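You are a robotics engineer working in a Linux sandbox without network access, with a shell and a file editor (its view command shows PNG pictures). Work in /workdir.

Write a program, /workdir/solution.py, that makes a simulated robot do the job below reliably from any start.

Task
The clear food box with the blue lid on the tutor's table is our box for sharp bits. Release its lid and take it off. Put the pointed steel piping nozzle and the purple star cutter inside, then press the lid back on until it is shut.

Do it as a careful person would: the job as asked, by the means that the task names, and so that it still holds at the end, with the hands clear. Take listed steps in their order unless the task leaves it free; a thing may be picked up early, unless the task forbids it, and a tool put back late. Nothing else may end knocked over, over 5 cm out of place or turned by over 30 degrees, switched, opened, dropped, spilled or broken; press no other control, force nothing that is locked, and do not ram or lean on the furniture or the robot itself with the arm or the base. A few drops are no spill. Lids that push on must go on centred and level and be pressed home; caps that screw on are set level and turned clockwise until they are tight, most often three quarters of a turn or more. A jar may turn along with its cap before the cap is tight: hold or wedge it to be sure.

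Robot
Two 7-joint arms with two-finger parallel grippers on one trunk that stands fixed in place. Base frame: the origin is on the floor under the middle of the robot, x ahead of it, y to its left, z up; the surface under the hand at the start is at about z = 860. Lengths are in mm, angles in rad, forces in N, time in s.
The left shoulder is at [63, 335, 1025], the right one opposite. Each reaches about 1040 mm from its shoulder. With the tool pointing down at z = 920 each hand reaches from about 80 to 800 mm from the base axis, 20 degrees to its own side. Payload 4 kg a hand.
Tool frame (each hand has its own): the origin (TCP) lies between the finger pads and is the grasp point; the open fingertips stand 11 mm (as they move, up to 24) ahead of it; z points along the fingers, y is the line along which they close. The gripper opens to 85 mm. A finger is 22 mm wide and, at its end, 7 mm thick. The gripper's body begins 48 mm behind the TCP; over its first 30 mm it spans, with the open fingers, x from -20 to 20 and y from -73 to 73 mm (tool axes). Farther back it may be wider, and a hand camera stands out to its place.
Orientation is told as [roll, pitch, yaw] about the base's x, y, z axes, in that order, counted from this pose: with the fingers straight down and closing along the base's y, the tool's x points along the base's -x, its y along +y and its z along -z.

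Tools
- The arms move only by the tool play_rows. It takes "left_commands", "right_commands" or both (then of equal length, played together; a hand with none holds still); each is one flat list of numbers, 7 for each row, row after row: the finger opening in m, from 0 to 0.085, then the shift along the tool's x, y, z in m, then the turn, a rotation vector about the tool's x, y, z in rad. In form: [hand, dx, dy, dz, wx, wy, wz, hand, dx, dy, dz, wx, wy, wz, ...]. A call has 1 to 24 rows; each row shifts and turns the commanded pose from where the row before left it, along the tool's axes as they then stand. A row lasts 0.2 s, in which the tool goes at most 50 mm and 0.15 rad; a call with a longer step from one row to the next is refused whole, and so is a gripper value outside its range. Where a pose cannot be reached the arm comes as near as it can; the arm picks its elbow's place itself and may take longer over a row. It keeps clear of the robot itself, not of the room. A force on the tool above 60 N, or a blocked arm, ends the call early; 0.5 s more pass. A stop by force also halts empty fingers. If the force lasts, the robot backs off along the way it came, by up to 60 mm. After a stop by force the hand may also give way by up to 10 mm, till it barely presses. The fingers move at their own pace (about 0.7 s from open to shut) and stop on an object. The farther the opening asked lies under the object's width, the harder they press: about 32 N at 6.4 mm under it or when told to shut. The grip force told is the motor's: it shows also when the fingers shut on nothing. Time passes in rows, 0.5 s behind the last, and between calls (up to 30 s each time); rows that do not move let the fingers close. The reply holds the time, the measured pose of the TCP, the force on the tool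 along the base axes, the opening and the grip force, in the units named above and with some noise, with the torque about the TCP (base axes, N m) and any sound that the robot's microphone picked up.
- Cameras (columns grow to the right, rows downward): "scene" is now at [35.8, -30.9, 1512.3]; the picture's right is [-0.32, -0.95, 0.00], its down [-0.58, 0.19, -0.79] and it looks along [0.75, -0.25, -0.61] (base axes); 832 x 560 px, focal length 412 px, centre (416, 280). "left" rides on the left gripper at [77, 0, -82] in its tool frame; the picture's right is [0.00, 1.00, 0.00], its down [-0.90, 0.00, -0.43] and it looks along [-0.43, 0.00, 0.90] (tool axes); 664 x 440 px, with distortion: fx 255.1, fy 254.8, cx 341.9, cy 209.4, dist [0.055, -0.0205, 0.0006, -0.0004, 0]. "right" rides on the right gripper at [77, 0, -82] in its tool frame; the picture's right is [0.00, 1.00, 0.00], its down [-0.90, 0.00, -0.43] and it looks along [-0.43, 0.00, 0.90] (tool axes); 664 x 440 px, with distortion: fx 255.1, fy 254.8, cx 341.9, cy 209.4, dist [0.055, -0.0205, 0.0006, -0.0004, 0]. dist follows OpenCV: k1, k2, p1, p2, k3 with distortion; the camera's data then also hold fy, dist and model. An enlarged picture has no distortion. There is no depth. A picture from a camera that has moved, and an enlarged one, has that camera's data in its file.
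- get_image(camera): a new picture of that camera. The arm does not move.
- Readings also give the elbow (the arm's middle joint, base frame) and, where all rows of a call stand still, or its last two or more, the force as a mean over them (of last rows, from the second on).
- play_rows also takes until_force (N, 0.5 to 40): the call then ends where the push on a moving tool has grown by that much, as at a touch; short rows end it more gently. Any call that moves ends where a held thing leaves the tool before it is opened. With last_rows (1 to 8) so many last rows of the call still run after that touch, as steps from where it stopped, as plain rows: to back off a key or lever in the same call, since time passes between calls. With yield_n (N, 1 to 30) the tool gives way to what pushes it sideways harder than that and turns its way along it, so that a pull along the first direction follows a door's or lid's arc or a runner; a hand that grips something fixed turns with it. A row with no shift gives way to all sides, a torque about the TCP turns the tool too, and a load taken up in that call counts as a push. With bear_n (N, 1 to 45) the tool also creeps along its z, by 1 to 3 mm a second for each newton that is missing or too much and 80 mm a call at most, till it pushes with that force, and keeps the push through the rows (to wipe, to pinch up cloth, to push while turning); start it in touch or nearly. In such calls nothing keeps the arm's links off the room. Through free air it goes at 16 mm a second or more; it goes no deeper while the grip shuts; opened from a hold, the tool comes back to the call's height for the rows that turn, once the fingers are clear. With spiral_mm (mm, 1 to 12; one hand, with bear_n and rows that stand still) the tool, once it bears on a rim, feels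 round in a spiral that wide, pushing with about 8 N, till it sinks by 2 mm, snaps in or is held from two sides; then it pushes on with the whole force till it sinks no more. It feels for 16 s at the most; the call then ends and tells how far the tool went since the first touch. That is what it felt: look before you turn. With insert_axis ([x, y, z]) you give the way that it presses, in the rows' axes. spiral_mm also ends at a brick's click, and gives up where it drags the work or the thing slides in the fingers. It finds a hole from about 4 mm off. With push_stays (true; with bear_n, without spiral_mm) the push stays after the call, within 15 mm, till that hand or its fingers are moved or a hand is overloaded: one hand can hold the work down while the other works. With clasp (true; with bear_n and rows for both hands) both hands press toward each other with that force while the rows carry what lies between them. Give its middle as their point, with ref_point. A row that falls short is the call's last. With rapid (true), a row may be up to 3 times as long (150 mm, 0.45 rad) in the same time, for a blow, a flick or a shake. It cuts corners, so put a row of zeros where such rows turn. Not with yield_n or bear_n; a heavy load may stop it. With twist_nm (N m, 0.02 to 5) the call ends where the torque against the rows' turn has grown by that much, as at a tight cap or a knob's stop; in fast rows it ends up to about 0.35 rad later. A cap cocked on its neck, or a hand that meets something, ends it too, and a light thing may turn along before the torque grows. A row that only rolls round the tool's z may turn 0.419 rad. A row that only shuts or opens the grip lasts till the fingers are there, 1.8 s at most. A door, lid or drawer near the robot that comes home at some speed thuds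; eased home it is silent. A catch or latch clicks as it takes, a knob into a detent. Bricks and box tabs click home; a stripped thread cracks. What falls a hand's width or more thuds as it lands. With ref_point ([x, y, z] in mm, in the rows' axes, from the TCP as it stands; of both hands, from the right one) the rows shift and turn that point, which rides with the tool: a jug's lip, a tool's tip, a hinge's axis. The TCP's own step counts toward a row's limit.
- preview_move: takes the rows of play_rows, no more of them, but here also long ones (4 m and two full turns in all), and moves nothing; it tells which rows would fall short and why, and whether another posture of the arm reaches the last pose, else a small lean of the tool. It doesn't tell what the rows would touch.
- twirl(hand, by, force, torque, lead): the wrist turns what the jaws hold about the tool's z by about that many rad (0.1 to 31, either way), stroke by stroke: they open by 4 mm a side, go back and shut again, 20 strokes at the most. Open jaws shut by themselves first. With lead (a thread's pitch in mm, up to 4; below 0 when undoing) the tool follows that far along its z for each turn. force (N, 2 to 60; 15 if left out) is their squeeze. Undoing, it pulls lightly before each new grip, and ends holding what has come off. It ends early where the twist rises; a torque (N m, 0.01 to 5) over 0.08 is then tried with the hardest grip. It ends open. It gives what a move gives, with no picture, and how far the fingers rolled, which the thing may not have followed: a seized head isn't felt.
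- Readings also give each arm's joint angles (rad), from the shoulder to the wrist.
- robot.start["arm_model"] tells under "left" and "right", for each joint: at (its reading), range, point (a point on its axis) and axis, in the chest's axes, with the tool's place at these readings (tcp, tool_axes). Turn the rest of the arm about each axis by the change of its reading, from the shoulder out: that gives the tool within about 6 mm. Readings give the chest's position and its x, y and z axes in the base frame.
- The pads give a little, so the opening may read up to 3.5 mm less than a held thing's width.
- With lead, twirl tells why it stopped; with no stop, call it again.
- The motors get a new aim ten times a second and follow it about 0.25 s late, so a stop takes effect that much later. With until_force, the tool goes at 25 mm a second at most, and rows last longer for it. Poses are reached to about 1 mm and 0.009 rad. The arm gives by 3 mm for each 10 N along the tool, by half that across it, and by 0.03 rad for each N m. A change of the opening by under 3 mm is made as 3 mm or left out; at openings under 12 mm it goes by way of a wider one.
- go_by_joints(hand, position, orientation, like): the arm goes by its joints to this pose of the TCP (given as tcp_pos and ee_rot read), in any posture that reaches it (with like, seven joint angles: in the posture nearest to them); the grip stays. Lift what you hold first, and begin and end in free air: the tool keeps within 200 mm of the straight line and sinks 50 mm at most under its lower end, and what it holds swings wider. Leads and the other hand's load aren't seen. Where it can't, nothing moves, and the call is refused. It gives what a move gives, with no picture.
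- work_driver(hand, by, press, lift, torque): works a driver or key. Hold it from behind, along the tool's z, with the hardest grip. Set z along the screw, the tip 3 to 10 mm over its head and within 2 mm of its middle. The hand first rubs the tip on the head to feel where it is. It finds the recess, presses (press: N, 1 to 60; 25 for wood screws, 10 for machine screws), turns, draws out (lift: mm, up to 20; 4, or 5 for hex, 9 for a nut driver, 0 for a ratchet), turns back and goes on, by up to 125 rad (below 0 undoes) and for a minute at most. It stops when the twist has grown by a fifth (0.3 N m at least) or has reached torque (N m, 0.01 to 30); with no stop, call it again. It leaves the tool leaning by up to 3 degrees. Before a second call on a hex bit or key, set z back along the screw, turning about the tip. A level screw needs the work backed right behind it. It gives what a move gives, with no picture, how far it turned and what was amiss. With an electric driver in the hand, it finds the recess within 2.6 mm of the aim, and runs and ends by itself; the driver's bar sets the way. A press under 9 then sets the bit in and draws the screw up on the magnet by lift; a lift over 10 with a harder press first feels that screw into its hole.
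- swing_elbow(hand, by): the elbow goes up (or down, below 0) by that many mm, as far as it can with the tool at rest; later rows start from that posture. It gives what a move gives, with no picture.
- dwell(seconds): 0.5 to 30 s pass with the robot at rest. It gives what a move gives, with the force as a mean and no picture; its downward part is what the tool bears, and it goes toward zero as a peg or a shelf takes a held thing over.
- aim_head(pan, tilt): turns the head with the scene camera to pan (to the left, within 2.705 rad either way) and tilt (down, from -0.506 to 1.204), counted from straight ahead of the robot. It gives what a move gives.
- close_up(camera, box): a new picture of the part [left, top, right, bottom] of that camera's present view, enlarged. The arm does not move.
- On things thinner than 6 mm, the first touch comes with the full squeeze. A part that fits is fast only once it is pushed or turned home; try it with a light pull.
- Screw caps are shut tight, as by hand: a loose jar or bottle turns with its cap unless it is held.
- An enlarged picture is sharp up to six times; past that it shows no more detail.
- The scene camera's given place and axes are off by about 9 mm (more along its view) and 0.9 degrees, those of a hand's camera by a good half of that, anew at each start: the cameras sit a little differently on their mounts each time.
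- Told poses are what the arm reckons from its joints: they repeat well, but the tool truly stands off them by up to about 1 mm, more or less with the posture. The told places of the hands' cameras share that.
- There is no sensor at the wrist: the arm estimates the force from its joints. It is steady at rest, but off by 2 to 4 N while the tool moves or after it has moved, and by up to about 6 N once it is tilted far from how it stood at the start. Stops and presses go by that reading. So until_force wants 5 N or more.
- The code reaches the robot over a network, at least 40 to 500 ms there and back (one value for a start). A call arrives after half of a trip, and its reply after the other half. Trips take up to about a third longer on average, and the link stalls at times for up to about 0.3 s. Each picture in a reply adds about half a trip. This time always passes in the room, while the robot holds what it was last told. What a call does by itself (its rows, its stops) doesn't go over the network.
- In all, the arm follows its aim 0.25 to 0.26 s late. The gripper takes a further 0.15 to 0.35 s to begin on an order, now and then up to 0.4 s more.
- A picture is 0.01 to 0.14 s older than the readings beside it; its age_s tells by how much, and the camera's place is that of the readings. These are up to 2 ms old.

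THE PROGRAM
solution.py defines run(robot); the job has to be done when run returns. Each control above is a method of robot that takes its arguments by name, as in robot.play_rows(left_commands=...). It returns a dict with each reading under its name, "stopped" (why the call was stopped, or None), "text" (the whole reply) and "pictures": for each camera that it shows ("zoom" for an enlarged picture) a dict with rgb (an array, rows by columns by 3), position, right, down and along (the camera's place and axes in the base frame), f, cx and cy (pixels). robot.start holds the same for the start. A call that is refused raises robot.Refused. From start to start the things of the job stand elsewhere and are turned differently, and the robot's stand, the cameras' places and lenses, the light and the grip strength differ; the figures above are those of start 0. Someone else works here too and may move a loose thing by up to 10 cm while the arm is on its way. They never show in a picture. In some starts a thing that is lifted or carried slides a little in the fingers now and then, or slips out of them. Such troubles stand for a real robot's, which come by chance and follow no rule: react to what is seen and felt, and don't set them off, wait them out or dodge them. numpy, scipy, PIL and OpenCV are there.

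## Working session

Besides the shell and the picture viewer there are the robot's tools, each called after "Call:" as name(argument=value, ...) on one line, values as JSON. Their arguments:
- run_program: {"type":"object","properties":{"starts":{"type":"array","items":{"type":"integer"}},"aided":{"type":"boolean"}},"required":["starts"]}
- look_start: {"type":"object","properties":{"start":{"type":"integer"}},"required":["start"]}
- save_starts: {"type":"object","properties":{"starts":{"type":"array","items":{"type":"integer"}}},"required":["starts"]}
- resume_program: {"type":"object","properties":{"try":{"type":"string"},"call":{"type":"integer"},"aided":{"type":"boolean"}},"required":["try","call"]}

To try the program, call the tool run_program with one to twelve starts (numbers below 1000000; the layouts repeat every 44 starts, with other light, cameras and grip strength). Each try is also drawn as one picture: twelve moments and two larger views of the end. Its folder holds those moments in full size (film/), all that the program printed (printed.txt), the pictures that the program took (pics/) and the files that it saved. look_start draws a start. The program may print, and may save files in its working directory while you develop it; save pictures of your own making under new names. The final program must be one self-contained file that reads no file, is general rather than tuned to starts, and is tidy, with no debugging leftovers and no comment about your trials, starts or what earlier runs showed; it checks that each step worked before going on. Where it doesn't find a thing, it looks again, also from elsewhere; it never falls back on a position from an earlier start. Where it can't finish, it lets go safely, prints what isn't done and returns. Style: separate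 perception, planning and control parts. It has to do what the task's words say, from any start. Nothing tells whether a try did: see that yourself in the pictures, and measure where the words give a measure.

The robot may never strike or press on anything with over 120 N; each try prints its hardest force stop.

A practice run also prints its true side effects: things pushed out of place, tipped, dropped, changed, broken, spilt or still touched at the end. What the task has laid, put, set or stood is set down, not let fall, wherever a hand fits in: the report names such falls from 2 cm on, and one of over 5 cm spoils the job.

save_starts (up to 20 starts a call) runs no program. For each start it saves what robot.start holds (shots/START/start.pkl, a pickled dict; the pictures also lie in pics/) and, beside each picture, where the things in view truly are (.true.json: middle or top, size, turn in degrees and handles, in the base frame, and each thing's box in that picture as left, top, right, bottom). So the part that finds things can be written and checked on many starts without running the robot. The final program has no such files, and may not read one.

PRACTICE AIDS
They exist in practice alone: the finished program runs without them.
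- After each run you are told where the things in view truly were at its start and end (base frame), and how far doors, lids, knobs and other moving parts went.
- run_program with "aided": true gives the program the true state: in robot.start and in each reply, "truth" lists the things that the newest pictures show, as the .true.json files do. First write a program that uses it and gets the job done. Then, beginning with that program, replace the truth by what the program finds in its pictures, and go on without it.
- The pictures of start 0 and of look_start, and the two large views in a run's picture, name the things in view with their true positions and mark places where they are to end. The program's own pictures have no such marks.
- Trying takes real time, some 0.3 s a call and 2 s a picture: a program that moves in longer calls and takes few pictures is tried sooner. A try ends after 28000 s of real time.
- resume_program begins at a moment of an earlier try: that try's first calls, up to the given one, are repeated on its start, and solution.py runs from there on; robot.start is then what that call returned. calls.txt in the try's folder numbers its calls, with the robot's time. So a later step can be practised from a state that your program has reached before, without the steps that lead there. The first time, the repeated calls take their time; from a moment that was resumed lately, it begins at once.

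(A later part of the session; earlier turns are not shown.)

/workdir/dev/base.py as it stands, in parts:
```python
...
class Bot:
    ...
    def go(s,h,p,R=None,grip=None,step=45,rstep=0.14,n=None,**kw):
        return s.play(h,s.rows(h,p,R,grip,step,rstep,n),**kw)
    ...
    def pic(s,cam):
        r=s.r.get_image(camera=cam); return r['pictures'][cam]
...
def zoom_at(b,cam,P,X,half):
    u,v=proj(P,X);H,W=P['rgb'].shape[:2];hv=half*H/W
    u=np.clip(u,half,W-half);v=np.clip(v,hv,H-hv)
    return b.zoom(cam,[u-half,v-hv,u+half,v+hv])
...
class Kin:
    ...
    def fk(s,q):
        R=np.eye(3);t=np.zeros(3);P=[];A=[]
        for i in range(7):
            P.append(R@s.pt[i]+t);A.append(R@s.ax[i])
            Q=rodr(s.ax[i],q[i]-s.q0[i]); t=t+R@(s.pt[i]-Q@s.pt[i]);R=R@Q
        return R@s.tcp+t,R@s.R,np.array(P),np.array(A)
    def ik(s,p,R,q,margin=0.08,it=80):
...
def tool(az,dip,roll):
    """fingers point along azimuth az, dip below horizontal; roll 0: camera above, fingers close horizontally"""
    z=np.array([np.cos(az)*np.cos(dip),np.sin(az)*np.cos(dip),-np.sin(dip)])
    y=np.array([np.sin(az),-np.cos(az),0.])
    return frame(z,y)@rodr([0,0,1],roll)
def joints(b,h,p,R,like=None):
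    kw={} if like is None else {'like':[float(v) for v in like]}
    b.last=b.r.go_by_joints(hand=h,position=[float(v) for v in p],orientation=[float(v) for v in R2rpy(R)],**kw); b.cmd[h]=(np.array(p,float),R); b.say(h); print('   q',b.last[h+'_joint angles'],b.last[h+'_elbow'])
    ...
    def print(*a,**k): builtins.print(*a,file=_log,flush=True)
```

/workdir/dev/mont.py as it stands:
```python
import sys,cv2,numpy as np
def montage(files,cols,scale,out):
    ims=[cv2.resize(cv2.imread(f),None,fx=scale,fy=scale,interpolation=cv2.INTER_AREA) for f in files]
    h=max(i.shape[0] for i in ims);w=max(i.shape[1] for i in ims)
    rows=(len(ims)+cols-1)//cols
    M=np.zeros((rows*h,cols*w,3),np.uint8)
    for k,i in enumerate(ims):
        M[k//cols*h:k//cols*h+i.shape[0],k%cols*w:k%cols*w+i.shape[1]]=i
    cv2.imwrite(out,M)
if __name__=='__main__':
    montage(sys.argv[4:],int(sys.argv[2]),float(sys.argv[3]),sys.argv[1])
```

View /tmp/m.png

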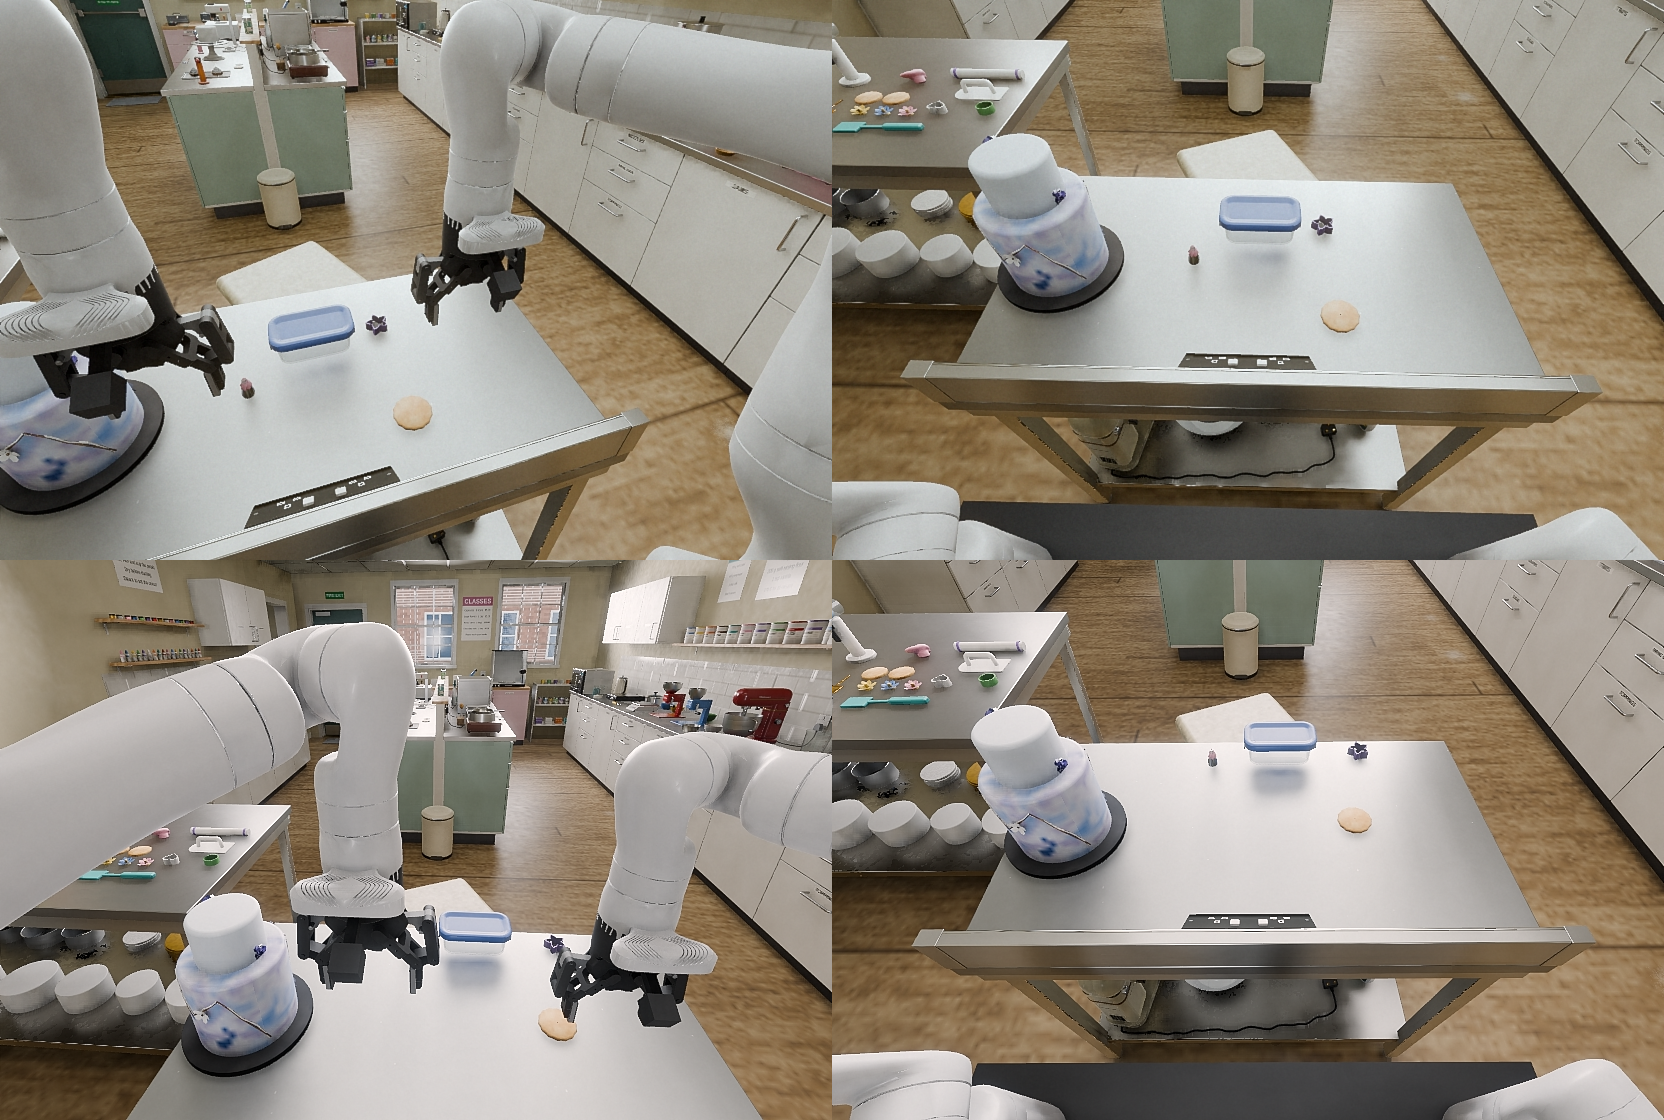

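```bash
cd /workdir; cat > dev/e1.py <<'E'
def run(robot):
    b=Bot(robot)
    K={h:Kin(robot.start,h) for h in ('left','right')}
    c=np.array([630,28,919.])
    h='left'
    b.go(h,[380,154,1200],None)
    q=np.array([-0.7,0.0,0,1.3,0,1.7,0]); p,R,_,_=K[h].fk(q); print(p,R)
    joints(b,h,p,R,q)
    h='right'
    def view(p,R,X,half):
        q=np.array([0.3,0.6,0,1.2,0,1.2,-1.5]);q=K[h].ik(np.array(p),R,q)
        joints(b,h,p,R,q); robot.dwell(seconds=0.5)
        P=b.pic(h); zoom_at(b,h,P,X,half); return P
    P=view(c+[0,0,100],tool(0,1.14,0),c,135)
    zoom_at(b,h,P,c+[-35,-70,0],56)
    view(c+[0,-20,110],tool(np.pi/2,1.14,0),c,190)
    view(c+[0,-40,110],tool(np.pi/2,0.7,0),c,190)
    view(c+[-30,0,110],tool(0,0.6,0),c,170)
    view(c+[-30,-30,110],tool(0.8,0.9,0),c,170)
    view(c+[-80,0,100],tool(0,1.2,np.pi),c,120)
    view(c+[-100,0,60],tool(0,0.7,np.pi/2),c,170)
    view([472,-373,960],tool(0,1.14,0),[472,-373,880],56)
    view([400,-100,1080],tool(np.pi/2,1.3,0),[272,50,930],150)
    view([400,-100,1000],tool(np.pi/2,0.9,np.pi),[272,50,930],200)
    view([520,30,1030],tool(np.pi/2,0.7,np.pi),[525,435,980],200)
E
cat dev/base.py dev/e1.py > solution.py
```

```text
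(no output)
```

Call:
run_program(starts=[6], aided=true)

```text
start 6: the program ran to its end; ended at 109 s after 47 calls; force stops 0; side effects: none; picture: runs/017_start6/film.png
truly, at the start (base frame, mm): food box middle [630.0, 28.0, 890.0], turned 90.0 degrees; used piping nozzle middle [728.0, 204.0, 881.0], turned -17.0 degrees; star cookie cutter middle [472.0, -373.0, 870.0], turned -94.0 degrees; right tutor socket switch middle [272.0, 77.0, 931.0], turned to -7.0 degrees (shut -7.0, open 7.0); left tutor socket switch middle [272.0, 33.0, 931.0], turned to -7.0 degrees (shut -7.0, open 7.0); lid middle [630.0, 28.0, 919.0], turned 90.0 degrees; two-tier marbled cake middle [525.0, 435.0, 991.0], turned 90.0 degrees; plain cookie middle [410.0, -122.0, 864.0], turned 90.0 degrees
truly, at the end (base frame, mm): food box middle [630.0, 28.0, 890.0], turned 90.0 degrees; used piping nozzle middle [728.0, 204.0, 881.0], turned -17.0 degrees; star cookie cutter middle [472.0, -373.0, 870.0], turned -94.0 degrees; lid middle [630.0, 28.0, 919.0], turned 90.0 degrees; plain cookie middle [410.0, -122.0, 864.0], turned 90.0 degrees; left tutor socket switch middle [272.0, 33.0, 931.0], turned to -7.0 degrees (shut -7.0, open 7.0); right tutor socket switch middle [272.0, 77.0, 931.0], turned to -7.0 degrees (shut -7.0, open 7.0); two-tier marbled cake middle [525.0, 435.0, 991.0], turned 90.0 degrees
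truly, parts that move: right tutor socket switch turns from -7 (shut) to 7 (open) degrees: -7 at the start, -7 to -7 on the way, -7 at the end; left tutor socket switch turns from -7 (shut) to 7 (open) degrees: -7 at the start, -7 to -7 on the way, -7 at the end
```

```bash
cd /workdir; d=$(ls -d runs/* | tail -1); cat $d/log.txt | cut -c1-250 | sed 's/ F \[.*gap [0-9. ]*//'; ls $d/pics/*zoom.png | tr '\n' ' '; python3 dev/mont.py /tmp/m.png 3 1 $d/pics/*zoom.png
```

```text
left t 1.2 p [379.6, 153.7, 1199.7] r [-0.002, -0.004, 0.0]
[ 325.74142372  552.37923075 1223.26636535] [[ 7.56983663e-01  6.44469482e-01  1.07865692e-01]
 [ 6.38013751e-01 -7.64630188e-01  9.09912571e-02]
 [ 1.41118487e-01 -5.90664243e-05 -9.89992759e-01]]
left t 9.4 p [325.7, 552.0, 1223.1] r [0.0, 0.141, -2.442]
   q [-0.567, -0.003, 0.131, 1.306, 0.002, 1.7, -0.002] [56.0, 334.0, 1445.9]
right t 20.4 p [630.3, 28.2, 1019.3] r [-0.002, 0.429, -3.142]
   q [0.606, 0.67, -0.15, 1.084, 0.415, 1.089, -0.845] [276.9, -186.1, 1355.0]
right t 28.5 p [630.1, 7.9, 1029.3] r [0.0, 0.43, -1.571]
   q [0.079, 0.88, -0.799, 0.829, 0.237, 1.353, 0.967] [380.8, -311.9, 1295.9]
right t 32.3 p [630.1, -12.2, 1029.4] r [-0.002, 0.867, -1.571]
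   q [-0.339, 1.047, -1.25, 1.164, 0.218, 1.004, 1.094] [397.0, -458.9, 1240.8]
right t 43.5 p [600.1, 27.8, 1029.0] r [0.004, 0.97, -3.14]
   q [1.119, 0.52, 0.325, 1.709, 1.201, 0.586, -1.822] [157.2, -142.9, 1388.8]
right t 51.9 p [600.1, -1.9, 1029.1] r [-0.002, 0.667, -2.344]
   q [0.005, 0.492, -0.649, 1.6, 0.222, 0.492, 0.14] [256.0, -335.9, 1397.0]
right t 60.0 p [550.0, 28.1, 1018.9] r [-0.004, -0.366, 0.002]
   q [0.408, 0.628, -0.649, 1.258, 0.709, 1.201, 2.012] [287.2, -239.1, 1368.1]
right t 77.0 p [529.3, 27.9, 978.7] r [-0.875, 0.004, 1.569]
   q [1.634, 0.656, 0.979, 1.861, 0.454, 0.318, -2.897] [52.2, -69.0, 1355.0]
right t 88.8 p [472.6, -373.2, 960.1] r [0.005, 0.433, -3.14]
   q [-0.26, 0.112, -0.119, 2.159, -0.101, 0.445, 0.227] [103.0, -346.9, 1443.0]
right t 94.0 p [399.6, -99.9, 1079.9] r [-0.002, 0.269, -1.574]
   q [-0.155, 0.208, -0.691, 1.604, -0.106, 1.246, 1.077] [141.2, -350.0, 1437.1]
right t 103.4 p [399.8, -100.1, 999.8] r [0.001, -0.67, 1.573]
   q [-0.086, 0.239, -0.232, 1.997, -0.766, 0.97, -1.239] [157.0, -343.9, 1434.1]
right t 107.2 p [519.7, 30.6, 1030.0] r [0.004, -0.873, 1.567]
   q [0.033, 0.545, -0.349, 1.59, -0.85, 0.92, -1.386] [276.0, -327.8, 1386.0]
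runs/017_start6/pics/008_zoom.png runs/017_start6/pics/009_zoom.png runs/017_start6/pics/014_zoom.png runs/017_start6/pics/019_zoom.png runs/017_start6/pics/024_zoom.png runs/017_start6/pics/029_zoom.png runs/017_start6/pics/034_zoom.png runs/017_start6/pics/039_zoom.png runs/017_start6/pics/044_zoom.png runs/017_start6/pics/049_zoom.png runs/017_start6/pics/054_zoom.png runs/017_start6/pics/058_zoom.png 
```

View /tmp/m.png

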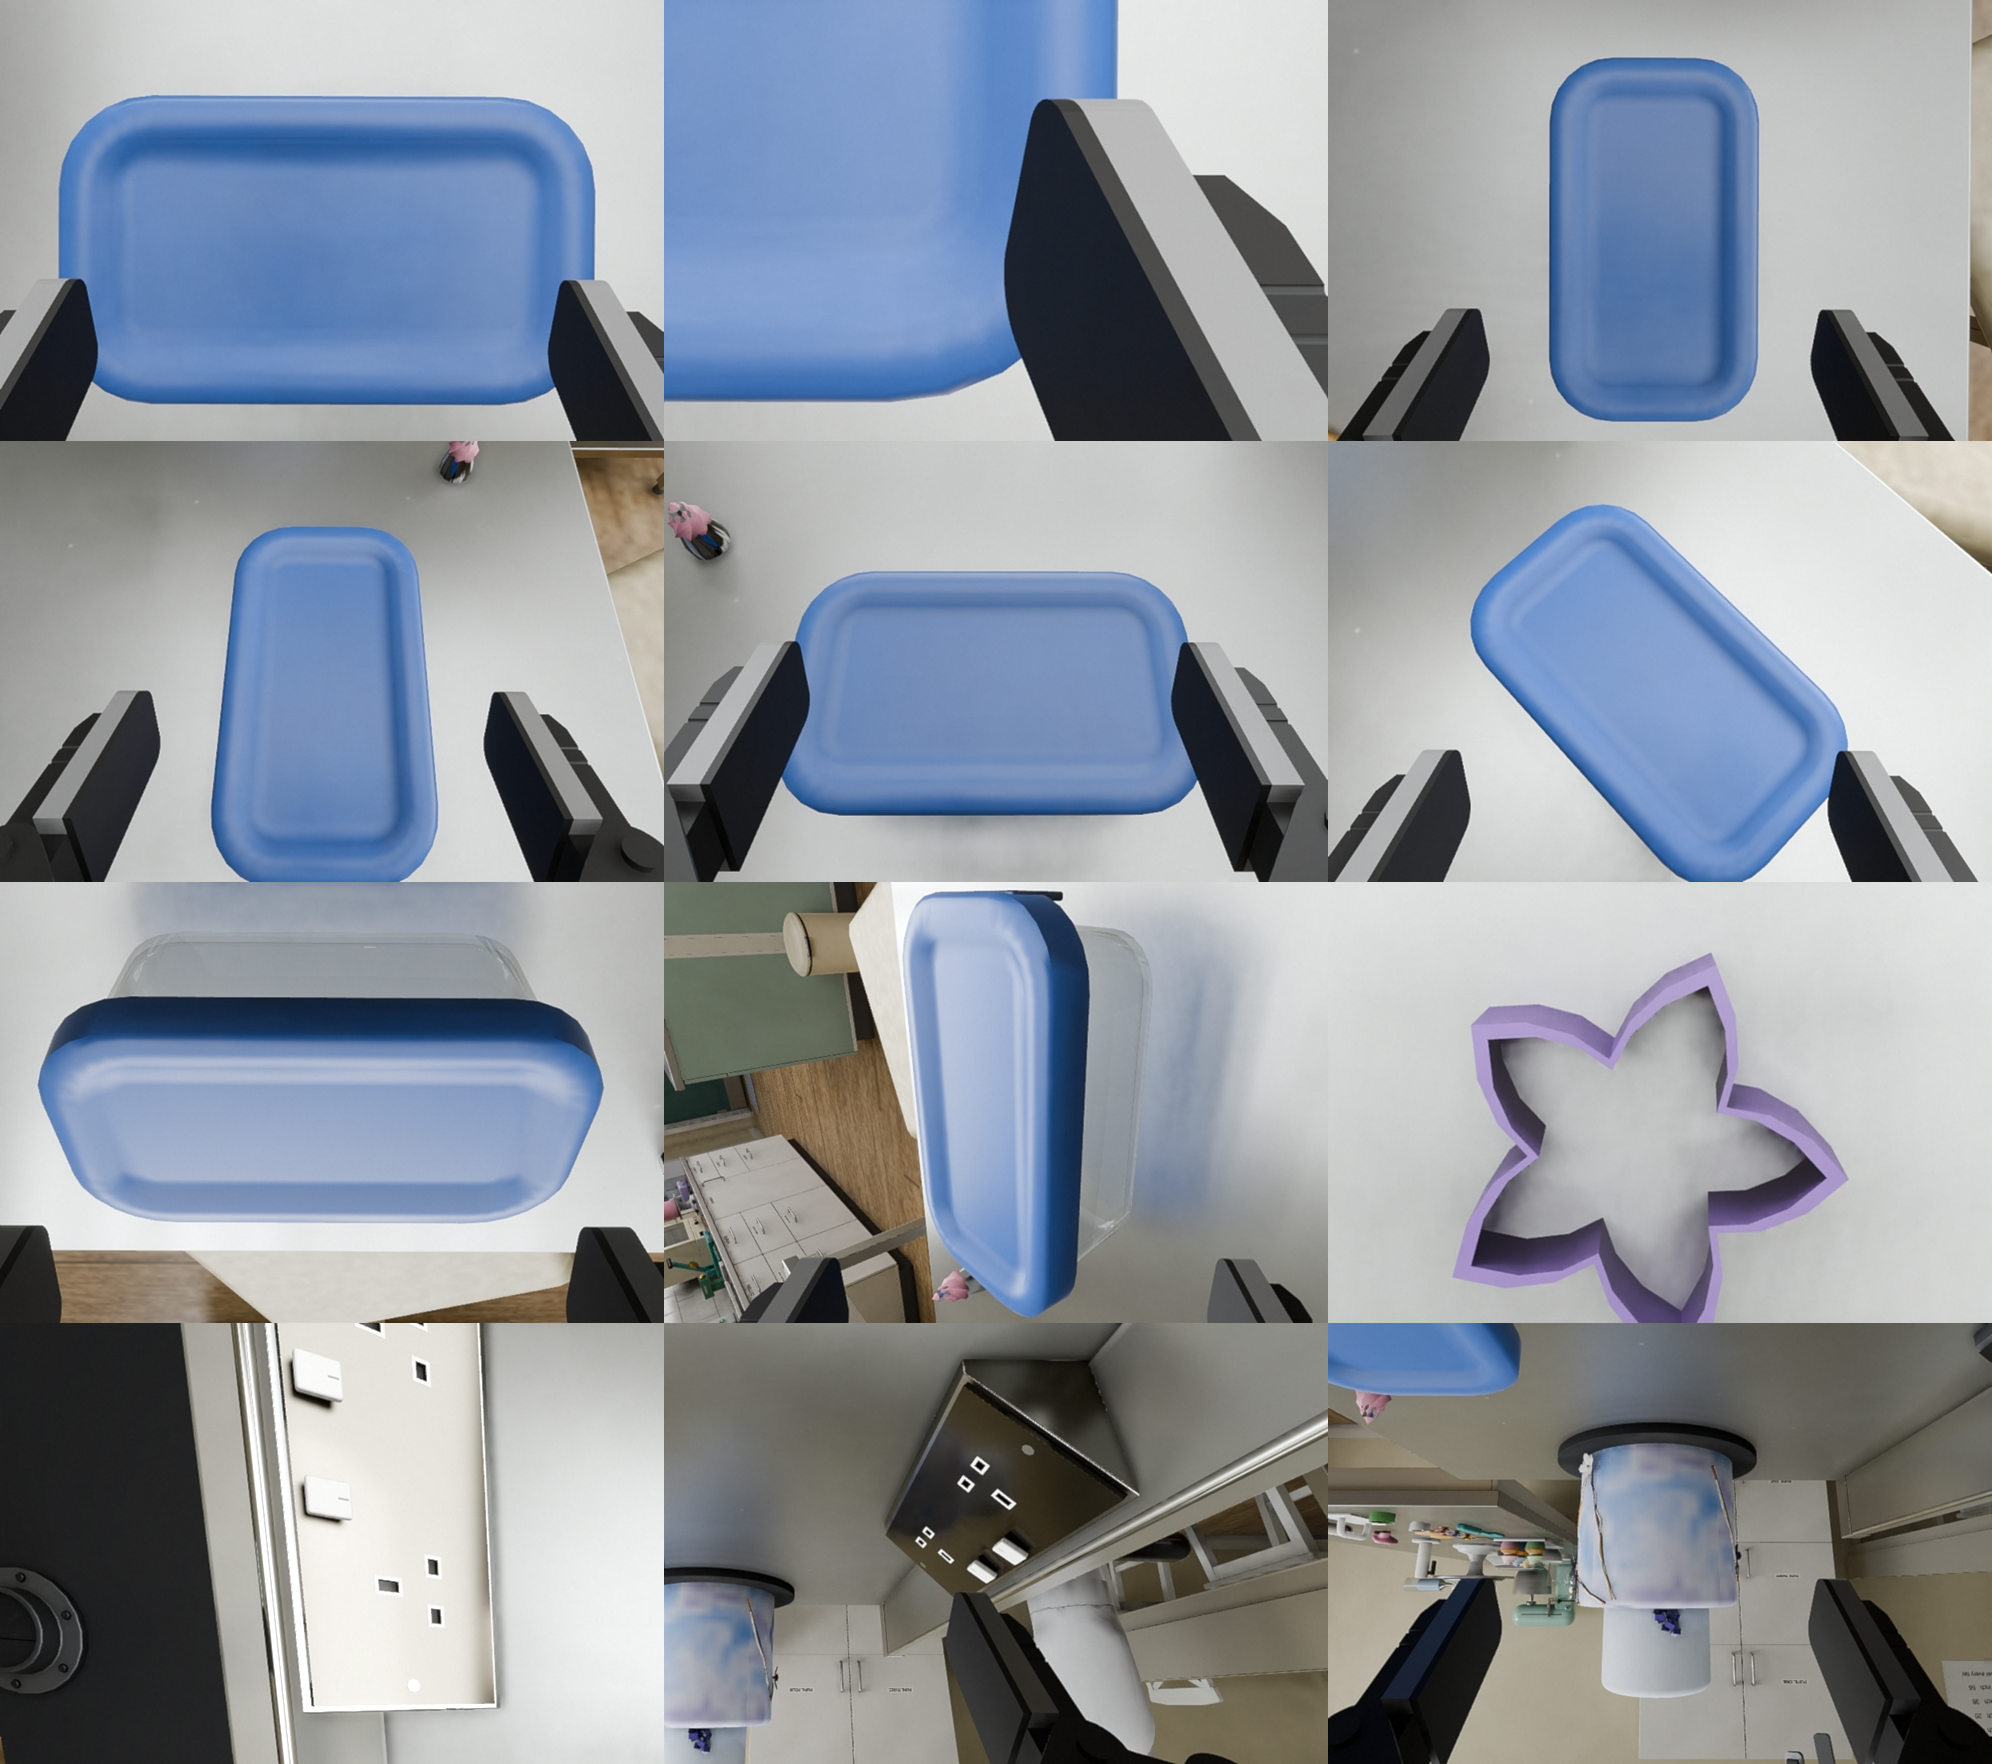

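```bash
cd /workdir; ls; ls dev runs; cat dev/base.py
```

```text
dev
pics
runs
shots
solution.py
start0
dev:
base.py
e1.py
list.py
meas.py
mont.py

runs:
004_start0
005_start0
006_start0
007_start0
008_start0
009_start6
010_start6
011_start6
012_start6
013_start6
014_start6
015_start6
016_start0
016_start4
016_start43
017_start6
import numpy as np, cv2
from scipy.spatial.transform import Rotation as Rot
R0=np.diag([-1.,1,-1])
def rpy2R(rpy): return Rot.from_euler('xyz',rpy).as_matrix()@R0
def R2rpy(R): return Rot.from_matrix(R@R0.T).as_euler('xyz')
def frame(z,y):
    z=np.array(z,float);z/=np.linalg.norm(z);y=np.array(y,float);y-=z*(y@z);y/=np.linalg.norm(y)
    return np.column_stack([np.cross(y,z),y,z])
class Bot:
    def __init__(s,robot):
        s.r=robot; s.last=robot.start; s.grip={h:min(85,robot.start[h+'_finger_gap']) for h in('left','right')}
        s.cmd={h:s.meas(h) for h in s.grip}
    def meas(s,h): return np.array(s.last[h+'_tcp_pos'],float), rpy2R(s.last[h+'_ee_rot'])
    def pose(s,h): return s.cmd[h]
    def rows(s,h,p,R,grip=None,step=45,rstep=0.14,n=None):
        p0,Ra=s.pose(h); p=np.array(p,float)
        if R is None: R=Ra
        w=Rot.from_matrix(Ra.T@R).as_rotvec()
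        n=n or max(1,int(np.ceil(max(np.linalg.norm(p-p0)/step,np.linalg.norm(w)/rstep))))
        g=s.grip[h] if grip is None else grip
        out=[];Rc=Ra
        for i in range(n):
            out.append([g/1000,*(Rc.T@(p-p0)/n/1000),*(w/n)]);Rc=Rc@Rot.from_rotvec(w/n).as_matrix()
        return out
    def play(s,h,rows,**kw):
        for i in range(0,len(rows),24):
            s.last=s.r.play_rows(**{h+'_commands':[float(v) for r in rows[i:i+24] for v in r]},**kw)
            s.grip[h]=rows[min(i+23,len(rows)-1)][0]*1000
            p,R=s.cmd[h]
            for r in rows[i:i+24]:
                p=p+R@np.array(r[1:4])*1000;R=R@Rot.from_rotvec(r[4:7]).as_matrix()
            s.cmd[h]=(p,R)
            if s.last['stopped'] or kw.get('bear_n') or kw.get('yield_n') or np.linalg.norm(p-s.meas(h)[0])>20: s.cmd[h]=s.meas(h); break
        s.say(h)
        return s.last
    def say(s,h):
        L=s.last
        print(h,'t',L['clock'],'p',L[h+'_tcp_pos'],'r',L[h+'_ee_rot'],'F',L[h+'_contact_force'],'M',L[h+'_moment'],'gap',L[h+'_finger_gap'],L[h+'_grasp_force'],('STOP '+L['stopped'][:70]) if L['stopped'] else '',[l for l in L['text'].split('\n') if not l.startswith(('left_','right_','chest','head ','clock','stopped')) and 'allow a turn' not in l] or '')
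    def go(s,h,p,R=None,grip=None,step=45,rstep=0.14,n=None,**kw):
        return s.play(h,s.rows(h,p,R,grip,step,rstep,n),**kw)
    def jaws(s,h,g): return s.play(h,[[g/1000,0,0,0,0,0,0]])
    def pic(s,cam):
        r=s.r.get_image(camera=cam); return r['pictures'][cam]
    def zoom(s,cam,box):
        return s.r.close_up(camera=cam,box=[int(b) for b in box])['pictures']['zoom']
def proj(P,X):
    d=np.asarray(X,float)-P['position']
    x,y,z=d@P['right'],d@P['down'],d@P['along']
    x,y=x/z,y/z
    if 'dist' in P:
        k1,k2,p1,p2,k3=P['dist'];r2=x*x+y*y;k=1+k1*r2+k2*r2*r2+k3*r2**3
        x,y=x*k+2*p1*x*y+p2*(r2+2*x*x),y*k+p1*(r2+2*y*y)+2*p2*x*y
    return np.stack([P['cx']+P['f']*x,P['cy']+P.get('fy',P['f'])*y],-1)
def zoom_at(b,cam,P,X,half):
    u,v=proj(P,X);H,W=P['rgb'].shape[:2];hv=half*H/W
    u=np.clip(u,half,W-half);v=np.clip(v,hv,H-hv)
    return b.zoom(cam,[u-half,v-hv,u+half,v+hv])
def truth(b,cam='scene',names=('food box','lid')):
    r=b.r.get_image(camera=cam)
    T=r['truth']
    if isinstance(T,dict): T=T.get('things',T)
    T={t['name']:t for t in T}
    print('   TRUTH',[(n,T[n]['centre'],T[n]['yaw'],T[n]['tilt'],T[n]['foot_top_z']) for n in names if n in T])
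    return T
def rodr(a,t):
    K=np.array([[0,-a[2],a[1]],[a[2],0,-a[0]],[-a[1],a[0],0]])
    return np.eye(3)+np.sin(t)*K+(1-np.cos(t))*K@K
class Kin:
    def __init__(s,start,h):
        m=start['arm_model'][h]; C=np.array(start['chest axes']).T; c=np.array(start['chest position'])
        s.q0=np.array(m['at']); s.rng=np.array(m['range'])
        s.pt=np.array(m['point'])@C.T+c; s.ax=np.array(m['axis'])@C.T; s.ax/=np.linalg.norm(s.ax,axis=1)[:,None]
        s.tcp=C@np.array(m['tcp'])+c; s.R=C@np.array(m['tool_axes']).T
    def fk(s,q):
        R=np.eye(3);t=np.zeros(3);P=[];A=[]
        for i in range(7):
            P.append(R@s.pt[i]+t);A.append(R@s.ax[i])
            Q=rodr(s.ax[i],q[i]-s.q0[i]); t=t+R@(s.pt[i]-Q@s.pt[i]);R=R@Q
        return R@s.tcp+t,R@s.R,np.array(P),np.array(A)
    def ik(s,p,R,q,margin=0.08,it=80):
        q=np.array(q,float)
        for _ in range(it):
            t,Q,P,A=s.fk(q)
            e=np.r_[(p-t)/300,Rot.from_matrix(R@Q.T).as_rotvec()]
            if np.linalg.norm(e)<1e-3: return q
            J=np.vstack([np.cross(A,t-P).T/300,A.T])
            dq=J.T@np.linalg.solve(J@J.T+2e-3*np.eye(6),e)
            q=np.clip(q+dq*min(1,0.4/np.abs(dq).max()),s.rng[:,0]+margin,s.rng[:,1]-margin)
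        return None
def tool(az,dip,roll):
    """fingers point along azimuth az, dip below horizontal; roll 0: camera above, fingers close horizontally"""
    z=np.array([np.cos(az)*np.cos(dip),np.sin(az)*np.cos(dip),-np.sin(dip)])
    y=np.array([np.sin(az),-np.cos(az),0.])
    return frame(z,y)@rodr([0,0,1],roll)
def joints(b,h,p,R,like=None):
    kw={} if like is None else {'like':[float(v) for v in like]}
    b.last=b.r.go_by_joints(hand=h,position=[float(v) for v in p],orientation=[float(v) for v in R2rpy(R)],**kw); b.cmd[h]=(np.array(p,float),R); b.say(h); print('   q',b.last[h+'_joint angles'],b.last[h+'_elbow'])
_log=open('log.txt','w') if __name__!='base' else None
if _log:
    import builtins
    def print(*a,**k): builtins.print(*a,file=_log,flush=True)
```

```bash
cd /workdir; cat dev/e1.py; cat dev/meas.py; cat dev/list.py; cat dev/mont.py; ls runs/017_start6/pics | head -80; cat runs/017_start6/log.txt | head -60
```

```text
def run(robot):
    b=Bot(robot)
    K={h:Kin(robot.start,h) for h in ('left','right')}
    c=np.array([630,28,919.])
    h='left'
    b.go(h,[380,154,1200],None)
    q=np.array([-0.7,0.0,0,1.3,0,1.7,0]); p,R,_,_=K[h].fk(q); print(p,R)
    joints(b,h,p,R,q)
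    h='right'
    def view(p,R,X,half):
        q=np.array([0.3,0.6,0,1.2,0,1.2,-1.5]);q=K[h].ik(np.array(p),R,q)
        joints(b,h,p,R,q); robot.dwell(seconds=0.5)
        P=b.pic(h); zoom_at(b,h,P,X,half); return P
    P=view(c+[0,0,100],tool(0,1.14,0),c,135)
    zoom_at(b,h,P,c+[-35,-70,0],56)
    view(c+[0,-20,110],tool(np.pi/2,1.14,0),c,190)
    view(c+[0,-40,110],tool(np.pi/2,0.7,0),c,190)
    view(c+[-30,0,110],tool(0,0.6,0),c,170)
    view(c+[-30,-30,110],tool(0.8,0.9,0),c,170)
    view(c+[-80,0,100],tool(0,1.2,np.pi),c,120)
    view(c+[-100,0,60],tool(0,0.7,np.pi/2),c,170)
    view([472,-373,960],tool(0,1.14,0),[472,-373,880],56)
    view([400,-100,1080],tool(np.pi/2,1.3,0),[272,50,930],150)
    view([400,-100,1000],tool(np.pi/2,0.9,np.pi),[272,50,930],200)
    view([520,30,1030],tool(np.pi/2,0.7,np.pi),[525,435,980],200)
import json,numpy as np
def cam(f):
    P=json.load(open(f)); return {k:np.array(v) if isinstance(v,list) else v for k,v in P.items()}
def hit(P,u,v,ax,val):
    d=P['along']+(u-P['cx'])/P['f']*P['right']+(v-P['cy'])/P.get('fy',P['f'])*P['down']
    return np.round(P['position']+d*(val-P['position'][ax])/d[ax],1)
if __name__=='__main__':
    d='runs/005_start0/pics/'
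    P=cam(d+'004_zoom.json');print(P)
    for n,(u,v),x in [('flap bot out',(400,193),655),('flap bot in',(436,193),655),('flap top',(400,460),655),('skirt bot',(414,314),650),('wall at skirt',(505,305),655),('wall',(533,10),655)]:
        print(n,hit(P,u/1.3,v/1.3,0,x))
    P=cam(d+'016_zoom.json');print(P)
    for n,(u,v),y in [('flap',(1152,880),-101),('flap',(1419,880),-101),('flap',(1150,997),-101),('flap',(1421,1000),-101),('skirt',(1049,936),-80),('skirt',(1526,936),-80),('top',(1280,1027),-93),('wall',(1097,930),-78),('wall',(1479,930),-78),('wallbot',(1128,735),-72),('wallbot',(1453,720),-72)]:
        print(n,hit(P,(u-863)/1.3,(v-573)/1.3,1,y))
    for n,(u,v) in [('nozb',(1501,815)),('nozb',(1566,815)),('noz mid',(1507,872)),('noz mid',(1560,872)),('icing',(1502,890)),('icing',(1565,885)),('tip',(1536,944))]:
        print(n,hit(P,(u-863)/1.3,(v-573)/1.3,1,120))
    P=cam(d+'008_zoom.json');print(P)
    for n,(u,v),x in [('wallbot',(162,725),655),('wallbot',(688,725),655),('wall',(138,845),655),('wall',(713,845),655)]:
        print(n,hit(P,(u)/1.3,(v-573)/1.3,0,x))
    print(hit(P,420/1.3,(706-573)/1.3,2,860))
import json,pickle,glob
for s in range(16,48):
    T={}
    for c in ['scene','left','right']:
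        for t in json.load(open(f'shots/{s}/pics/000_{c}.true.json'))['things']:
            T[t['name']]=t
    st=pickle.load(open(f'shots/{s}/start.pkl','rb'))
    def f(n):
        t=T.get(n)
        if not t: return '-'
        return '%4d,%4d y%4d'%(*t['centre'][:2],t.get('yaw',0))+('T%d'%t['tilt'] if t.get('tilt') else '')
    print(s,'box',f('food box'),'|noz',f('used piping nozzle'),'|star',f('star cookie cutter'),'|ck',f('plain cookie')[:9],'|cake',f('two-tier marbled cake')[:9],'|sw',f('left tutor socket switch')[:9], [n for n in T if n not in ('food box','used piping nozzle','star cookie cutter','plain cookie','two-tier marbled cake','left tutor socket switch','right tutor socket switch','lid')], T['food box']['size'],T['food box']['foot_top_z'])
import sys,cv2,numpy as np
def montage(files,cols,scale,out):
    ims=[cv2.resize(cv2.imread(f),None,fx=scale,fy=scale,interpolation=cv2.INTER_AREA) for f in files]
    h=max(i.shape[0] for i in ims);w=max(i.shape[1] for i in ims)
    rows=(len(ims)+cols-1)//cols
    M=np.zeros((rows*h,cols*w,3),np.uint8)
    for k,i in enumerate(ims):
        M[k//cols*h:k//cols*h+i.shape[0],k%cols*w:k%cols*w+i.shape[1]]=i
    cv2.imwrite(out,M)
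if __name__=='__main__':
    montage(sys.argv[4:],int(sys.argv[2]),float(sys.argv[3]),sys.argv[1])
000_left.json
000_left.png
000_right.json
000_right.png
000_scene.json
000_scene.png
007_right.json
007_right.png
008_zoom.json
008_zoom.png
009_zoom.json
009_zoom.png
013_right.json
013_right.png
014_zoom.json
014_zoom.png
018_right.json
018_right.png
019_zoom.json
019_zoom.png
023_right.json
023_right.png
024_zoom.json
024_zoom.png
028_right.json
028_right.png
029_zoom.json
029_zoom.png
033_right.json
033_right.png
034_zoom.json
034_zoom.png
038_right.json
038_right.png
039_zoom.json
039_zoom.png
043_right.json
043_right.png
044_zoom.json
044_zoom.png
048_right.json
048_right.png
049_zoom.json
049_zoom.png
053_right.json
053_right.png
054_zoom.json
054_zoom.png
057_right.json
057_right.png
058_zoom.json
058_zoom.png
left t 1.2 p [379.6, 153.7, 1199.7] r [-0.002, -0.004, 0.0] F [-0.6, 0.1, -1.1] M [0.07, -0.12, 0.05] gap 85.3 0.1  
[ 325.74142372  552.37923075 1223.26636535] [[ 7.56983663e-01  6.44469482e-01  1.07865692e-01]
 [ 6.38013751e-01 -7.64630188e-01  9.09912571e-02]
 [ 1.41118487e-01 -5.90664243e-05 -9.89992759e-01]]
left t 9.4 p [325.7, 552.0, 1223.1] r [0.0, 0.141, -2.442] F [0.0, 0.5, -1.1] M [-0.07, -0.22, 0.04] gap 85.3 0.0  
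   q [-0.567, -0.003, 0.131, 1.306, 0.002, 1.7, -0.002] [56.0, 334.0, 1445.9]
right t 20.4 p [630.3, 28.2, 1019.3] r [-0.002, 0.429, -3.142] F [0.5, -1.2, -1.1] M [0.25, 0.03, 0.22] gap 85.3 0.1  
   q [0.606, 0.67, -0.15, 1.084, 0.415, 1.089, -0.845] [276.9, -186.1, 1355.0]
right t 28.5 p [630.1, 7.9, 1029.3] r [0.0, 0.43, -1.571] F [2.7, 1.2, -0.2] M [-0.12, 0.33, -0.07] gap 85.3 0.1  
   q [0.079, 0.88, -0.799, 0.829, 0.237, 1.353, 0.967] [380.8, -311.9, 1295.9]
right t 32.3 p [630.1, -12.2, 1029.4] r [-0.002, 0.867, -1.571] F [3.5, 0.2, -1.6] M [0.31, 0.38, 0.02] gap 85.3 0.1  
   q [-0.339, 1.047, -1.25, 1.164, 0.218, 1.004, 1.094] [397.0, -458.9, 1240.8]
right t 43.5 p [600.1, 27.8, 1029.0] r [0.004, 0.97, -3.14] F [2.0, -2.0, -1.4] M [0.43, 0.08, 0.39] gap 85.3 0.0  
   q [1.119, 0.52, 0.325, 1.709, 1.201, 0.586, -1.822] [157.2, -142.9, 1388.8]
right t 51.9 p [600.1, -1.9, 1029.1] r [-0.002, 0.667, -2.344] F [2.2, -1.7, -1.0] M [0.49, 0.28, 0.08] gap 85.3 0.1  
   q [0.005, 0.492, -0.649, 1.6, 0.222, 0.492, 0.14] [256.0, -335.9, 1397.0]
right t 60.0 p [550.0, 28.1, 1018.9] r [-0.004, -0.366, 0.002] F [1.3, -0.6, -0.9] M [0.23, 0.22, -0.06] gap 85.3 0.0  
   q [0.408, 0.628, -0.649, 1.258, 0.709, 1.201, 2.012] [287.2, -239.1, 1368.1]
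right t 77.0 p [529.3, 27.9, 978.7] r [-0.875, 0.004, 1.569] F [2.3, -2.3, -1.7] M [0.53, 0.13, 0.27] gap 85.3 0.1  
   q [1.634, 0.656, 0.979, 1.861, 0.454, 0.318, -2.897] [52.2, -69.0, 1355.0]
right t 88.8 p [472.6, -373.2, 960.1] r [0.005, 0.433, -3.14] F [1.6, -1.1, -0.9] M [0.23, 0.26, 0.05] gap 85.3 0.0  
   q [-0.26, 0.112, -0.119, 2.159, -0.101, 0.445, 0.227] [103.0, -346.9, 1443.0]
right t 94.0 p [399.6, -99.9, 1079.9] r [-0.002, 0.269, -1.574] F [1.4, -1.0, 0.1] M [0.09, 0.2, -0.22] gap 85.3 0.1  
   q [-0.155, 0.208, -0.691, 1.604, -0.106, 1.246, 1.077] [141.2, -350.0, 1437.1]
right t 103.4 p [399.8, -100.1, 999.8] r [0.001, -0.67, 1.573] F [2.3, -1.2, -0.6] M [0.14, 0.37, 0.03] gap 85.3 0.1  
   q [-0.086, 0.239, -0.232, 1.997, -0.766, 0.97, -1.239] [157.0, -343.9, 1434.1]
right t 107.2 p [519.7, 30.6, 1030.0] r [0.004, -0.873, 1.567] F [2.3, 0.0, -1.7] M [0.15, 0.19, 0.02] gap 85.3 0.1  
   q [0.033, 0.545, -0.349, 1.59, -0.85, 0.92, -1.386] [276.0, -327.8, 1386.0]
```

```bash
cd /workdir; P=runs/017_start6/pics; python dev/mont.py /tmp/m1.png 3 0.8 $P/007_right.png $P/013_right.png $P/018_right.png $P/023_right.png $P/028_right.png $P/033_right.png $P/038_right.png $P/043_right.png $P/048_right.png;  python dev/mont.py /tmp/m2.png 3 0.8 $P/008_zoom.png $P/009_zoom.png $P/014_zoom.png $P/019_zoom.png $P/024_zoom.png $P/029_zoom.png $P/034_zoom.png $P/039_zoom.png $P/044_zoom.png; cat $P/008_zoom.json; cat $P/007_right.json; python -c "
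import cv2;print(cv2.imread('$P/008_zoom.png').shape)"
```

```text
{"position": [665.3, 26.6, 1125.6], "right": [0.0017, -1.0, -0.0013], "down": [-0.9999, -0.0017, 0.0144], "along": [-0.0144, 0.0012, -0.9999], "f": 633.1, "cx": 336.3, "cy": 125.0, "age_s": 0.031}{"position": [665.3, 26.6, 1125.6], "right": [0.0017, -1.0, -0.0012], "down": [-0.9999, -0.0018, 0.0143], "along": [-0.0143, 0.0012, -0.9999], "f": 255.1, "cx": 341.9, "cy": 209.4, "fy": 254.8, "dist": [0.055, -0.0205, 0.0006, -0.0004, 0], "model": "radial", "age_s": 0.021}(441, 664, 3)
```

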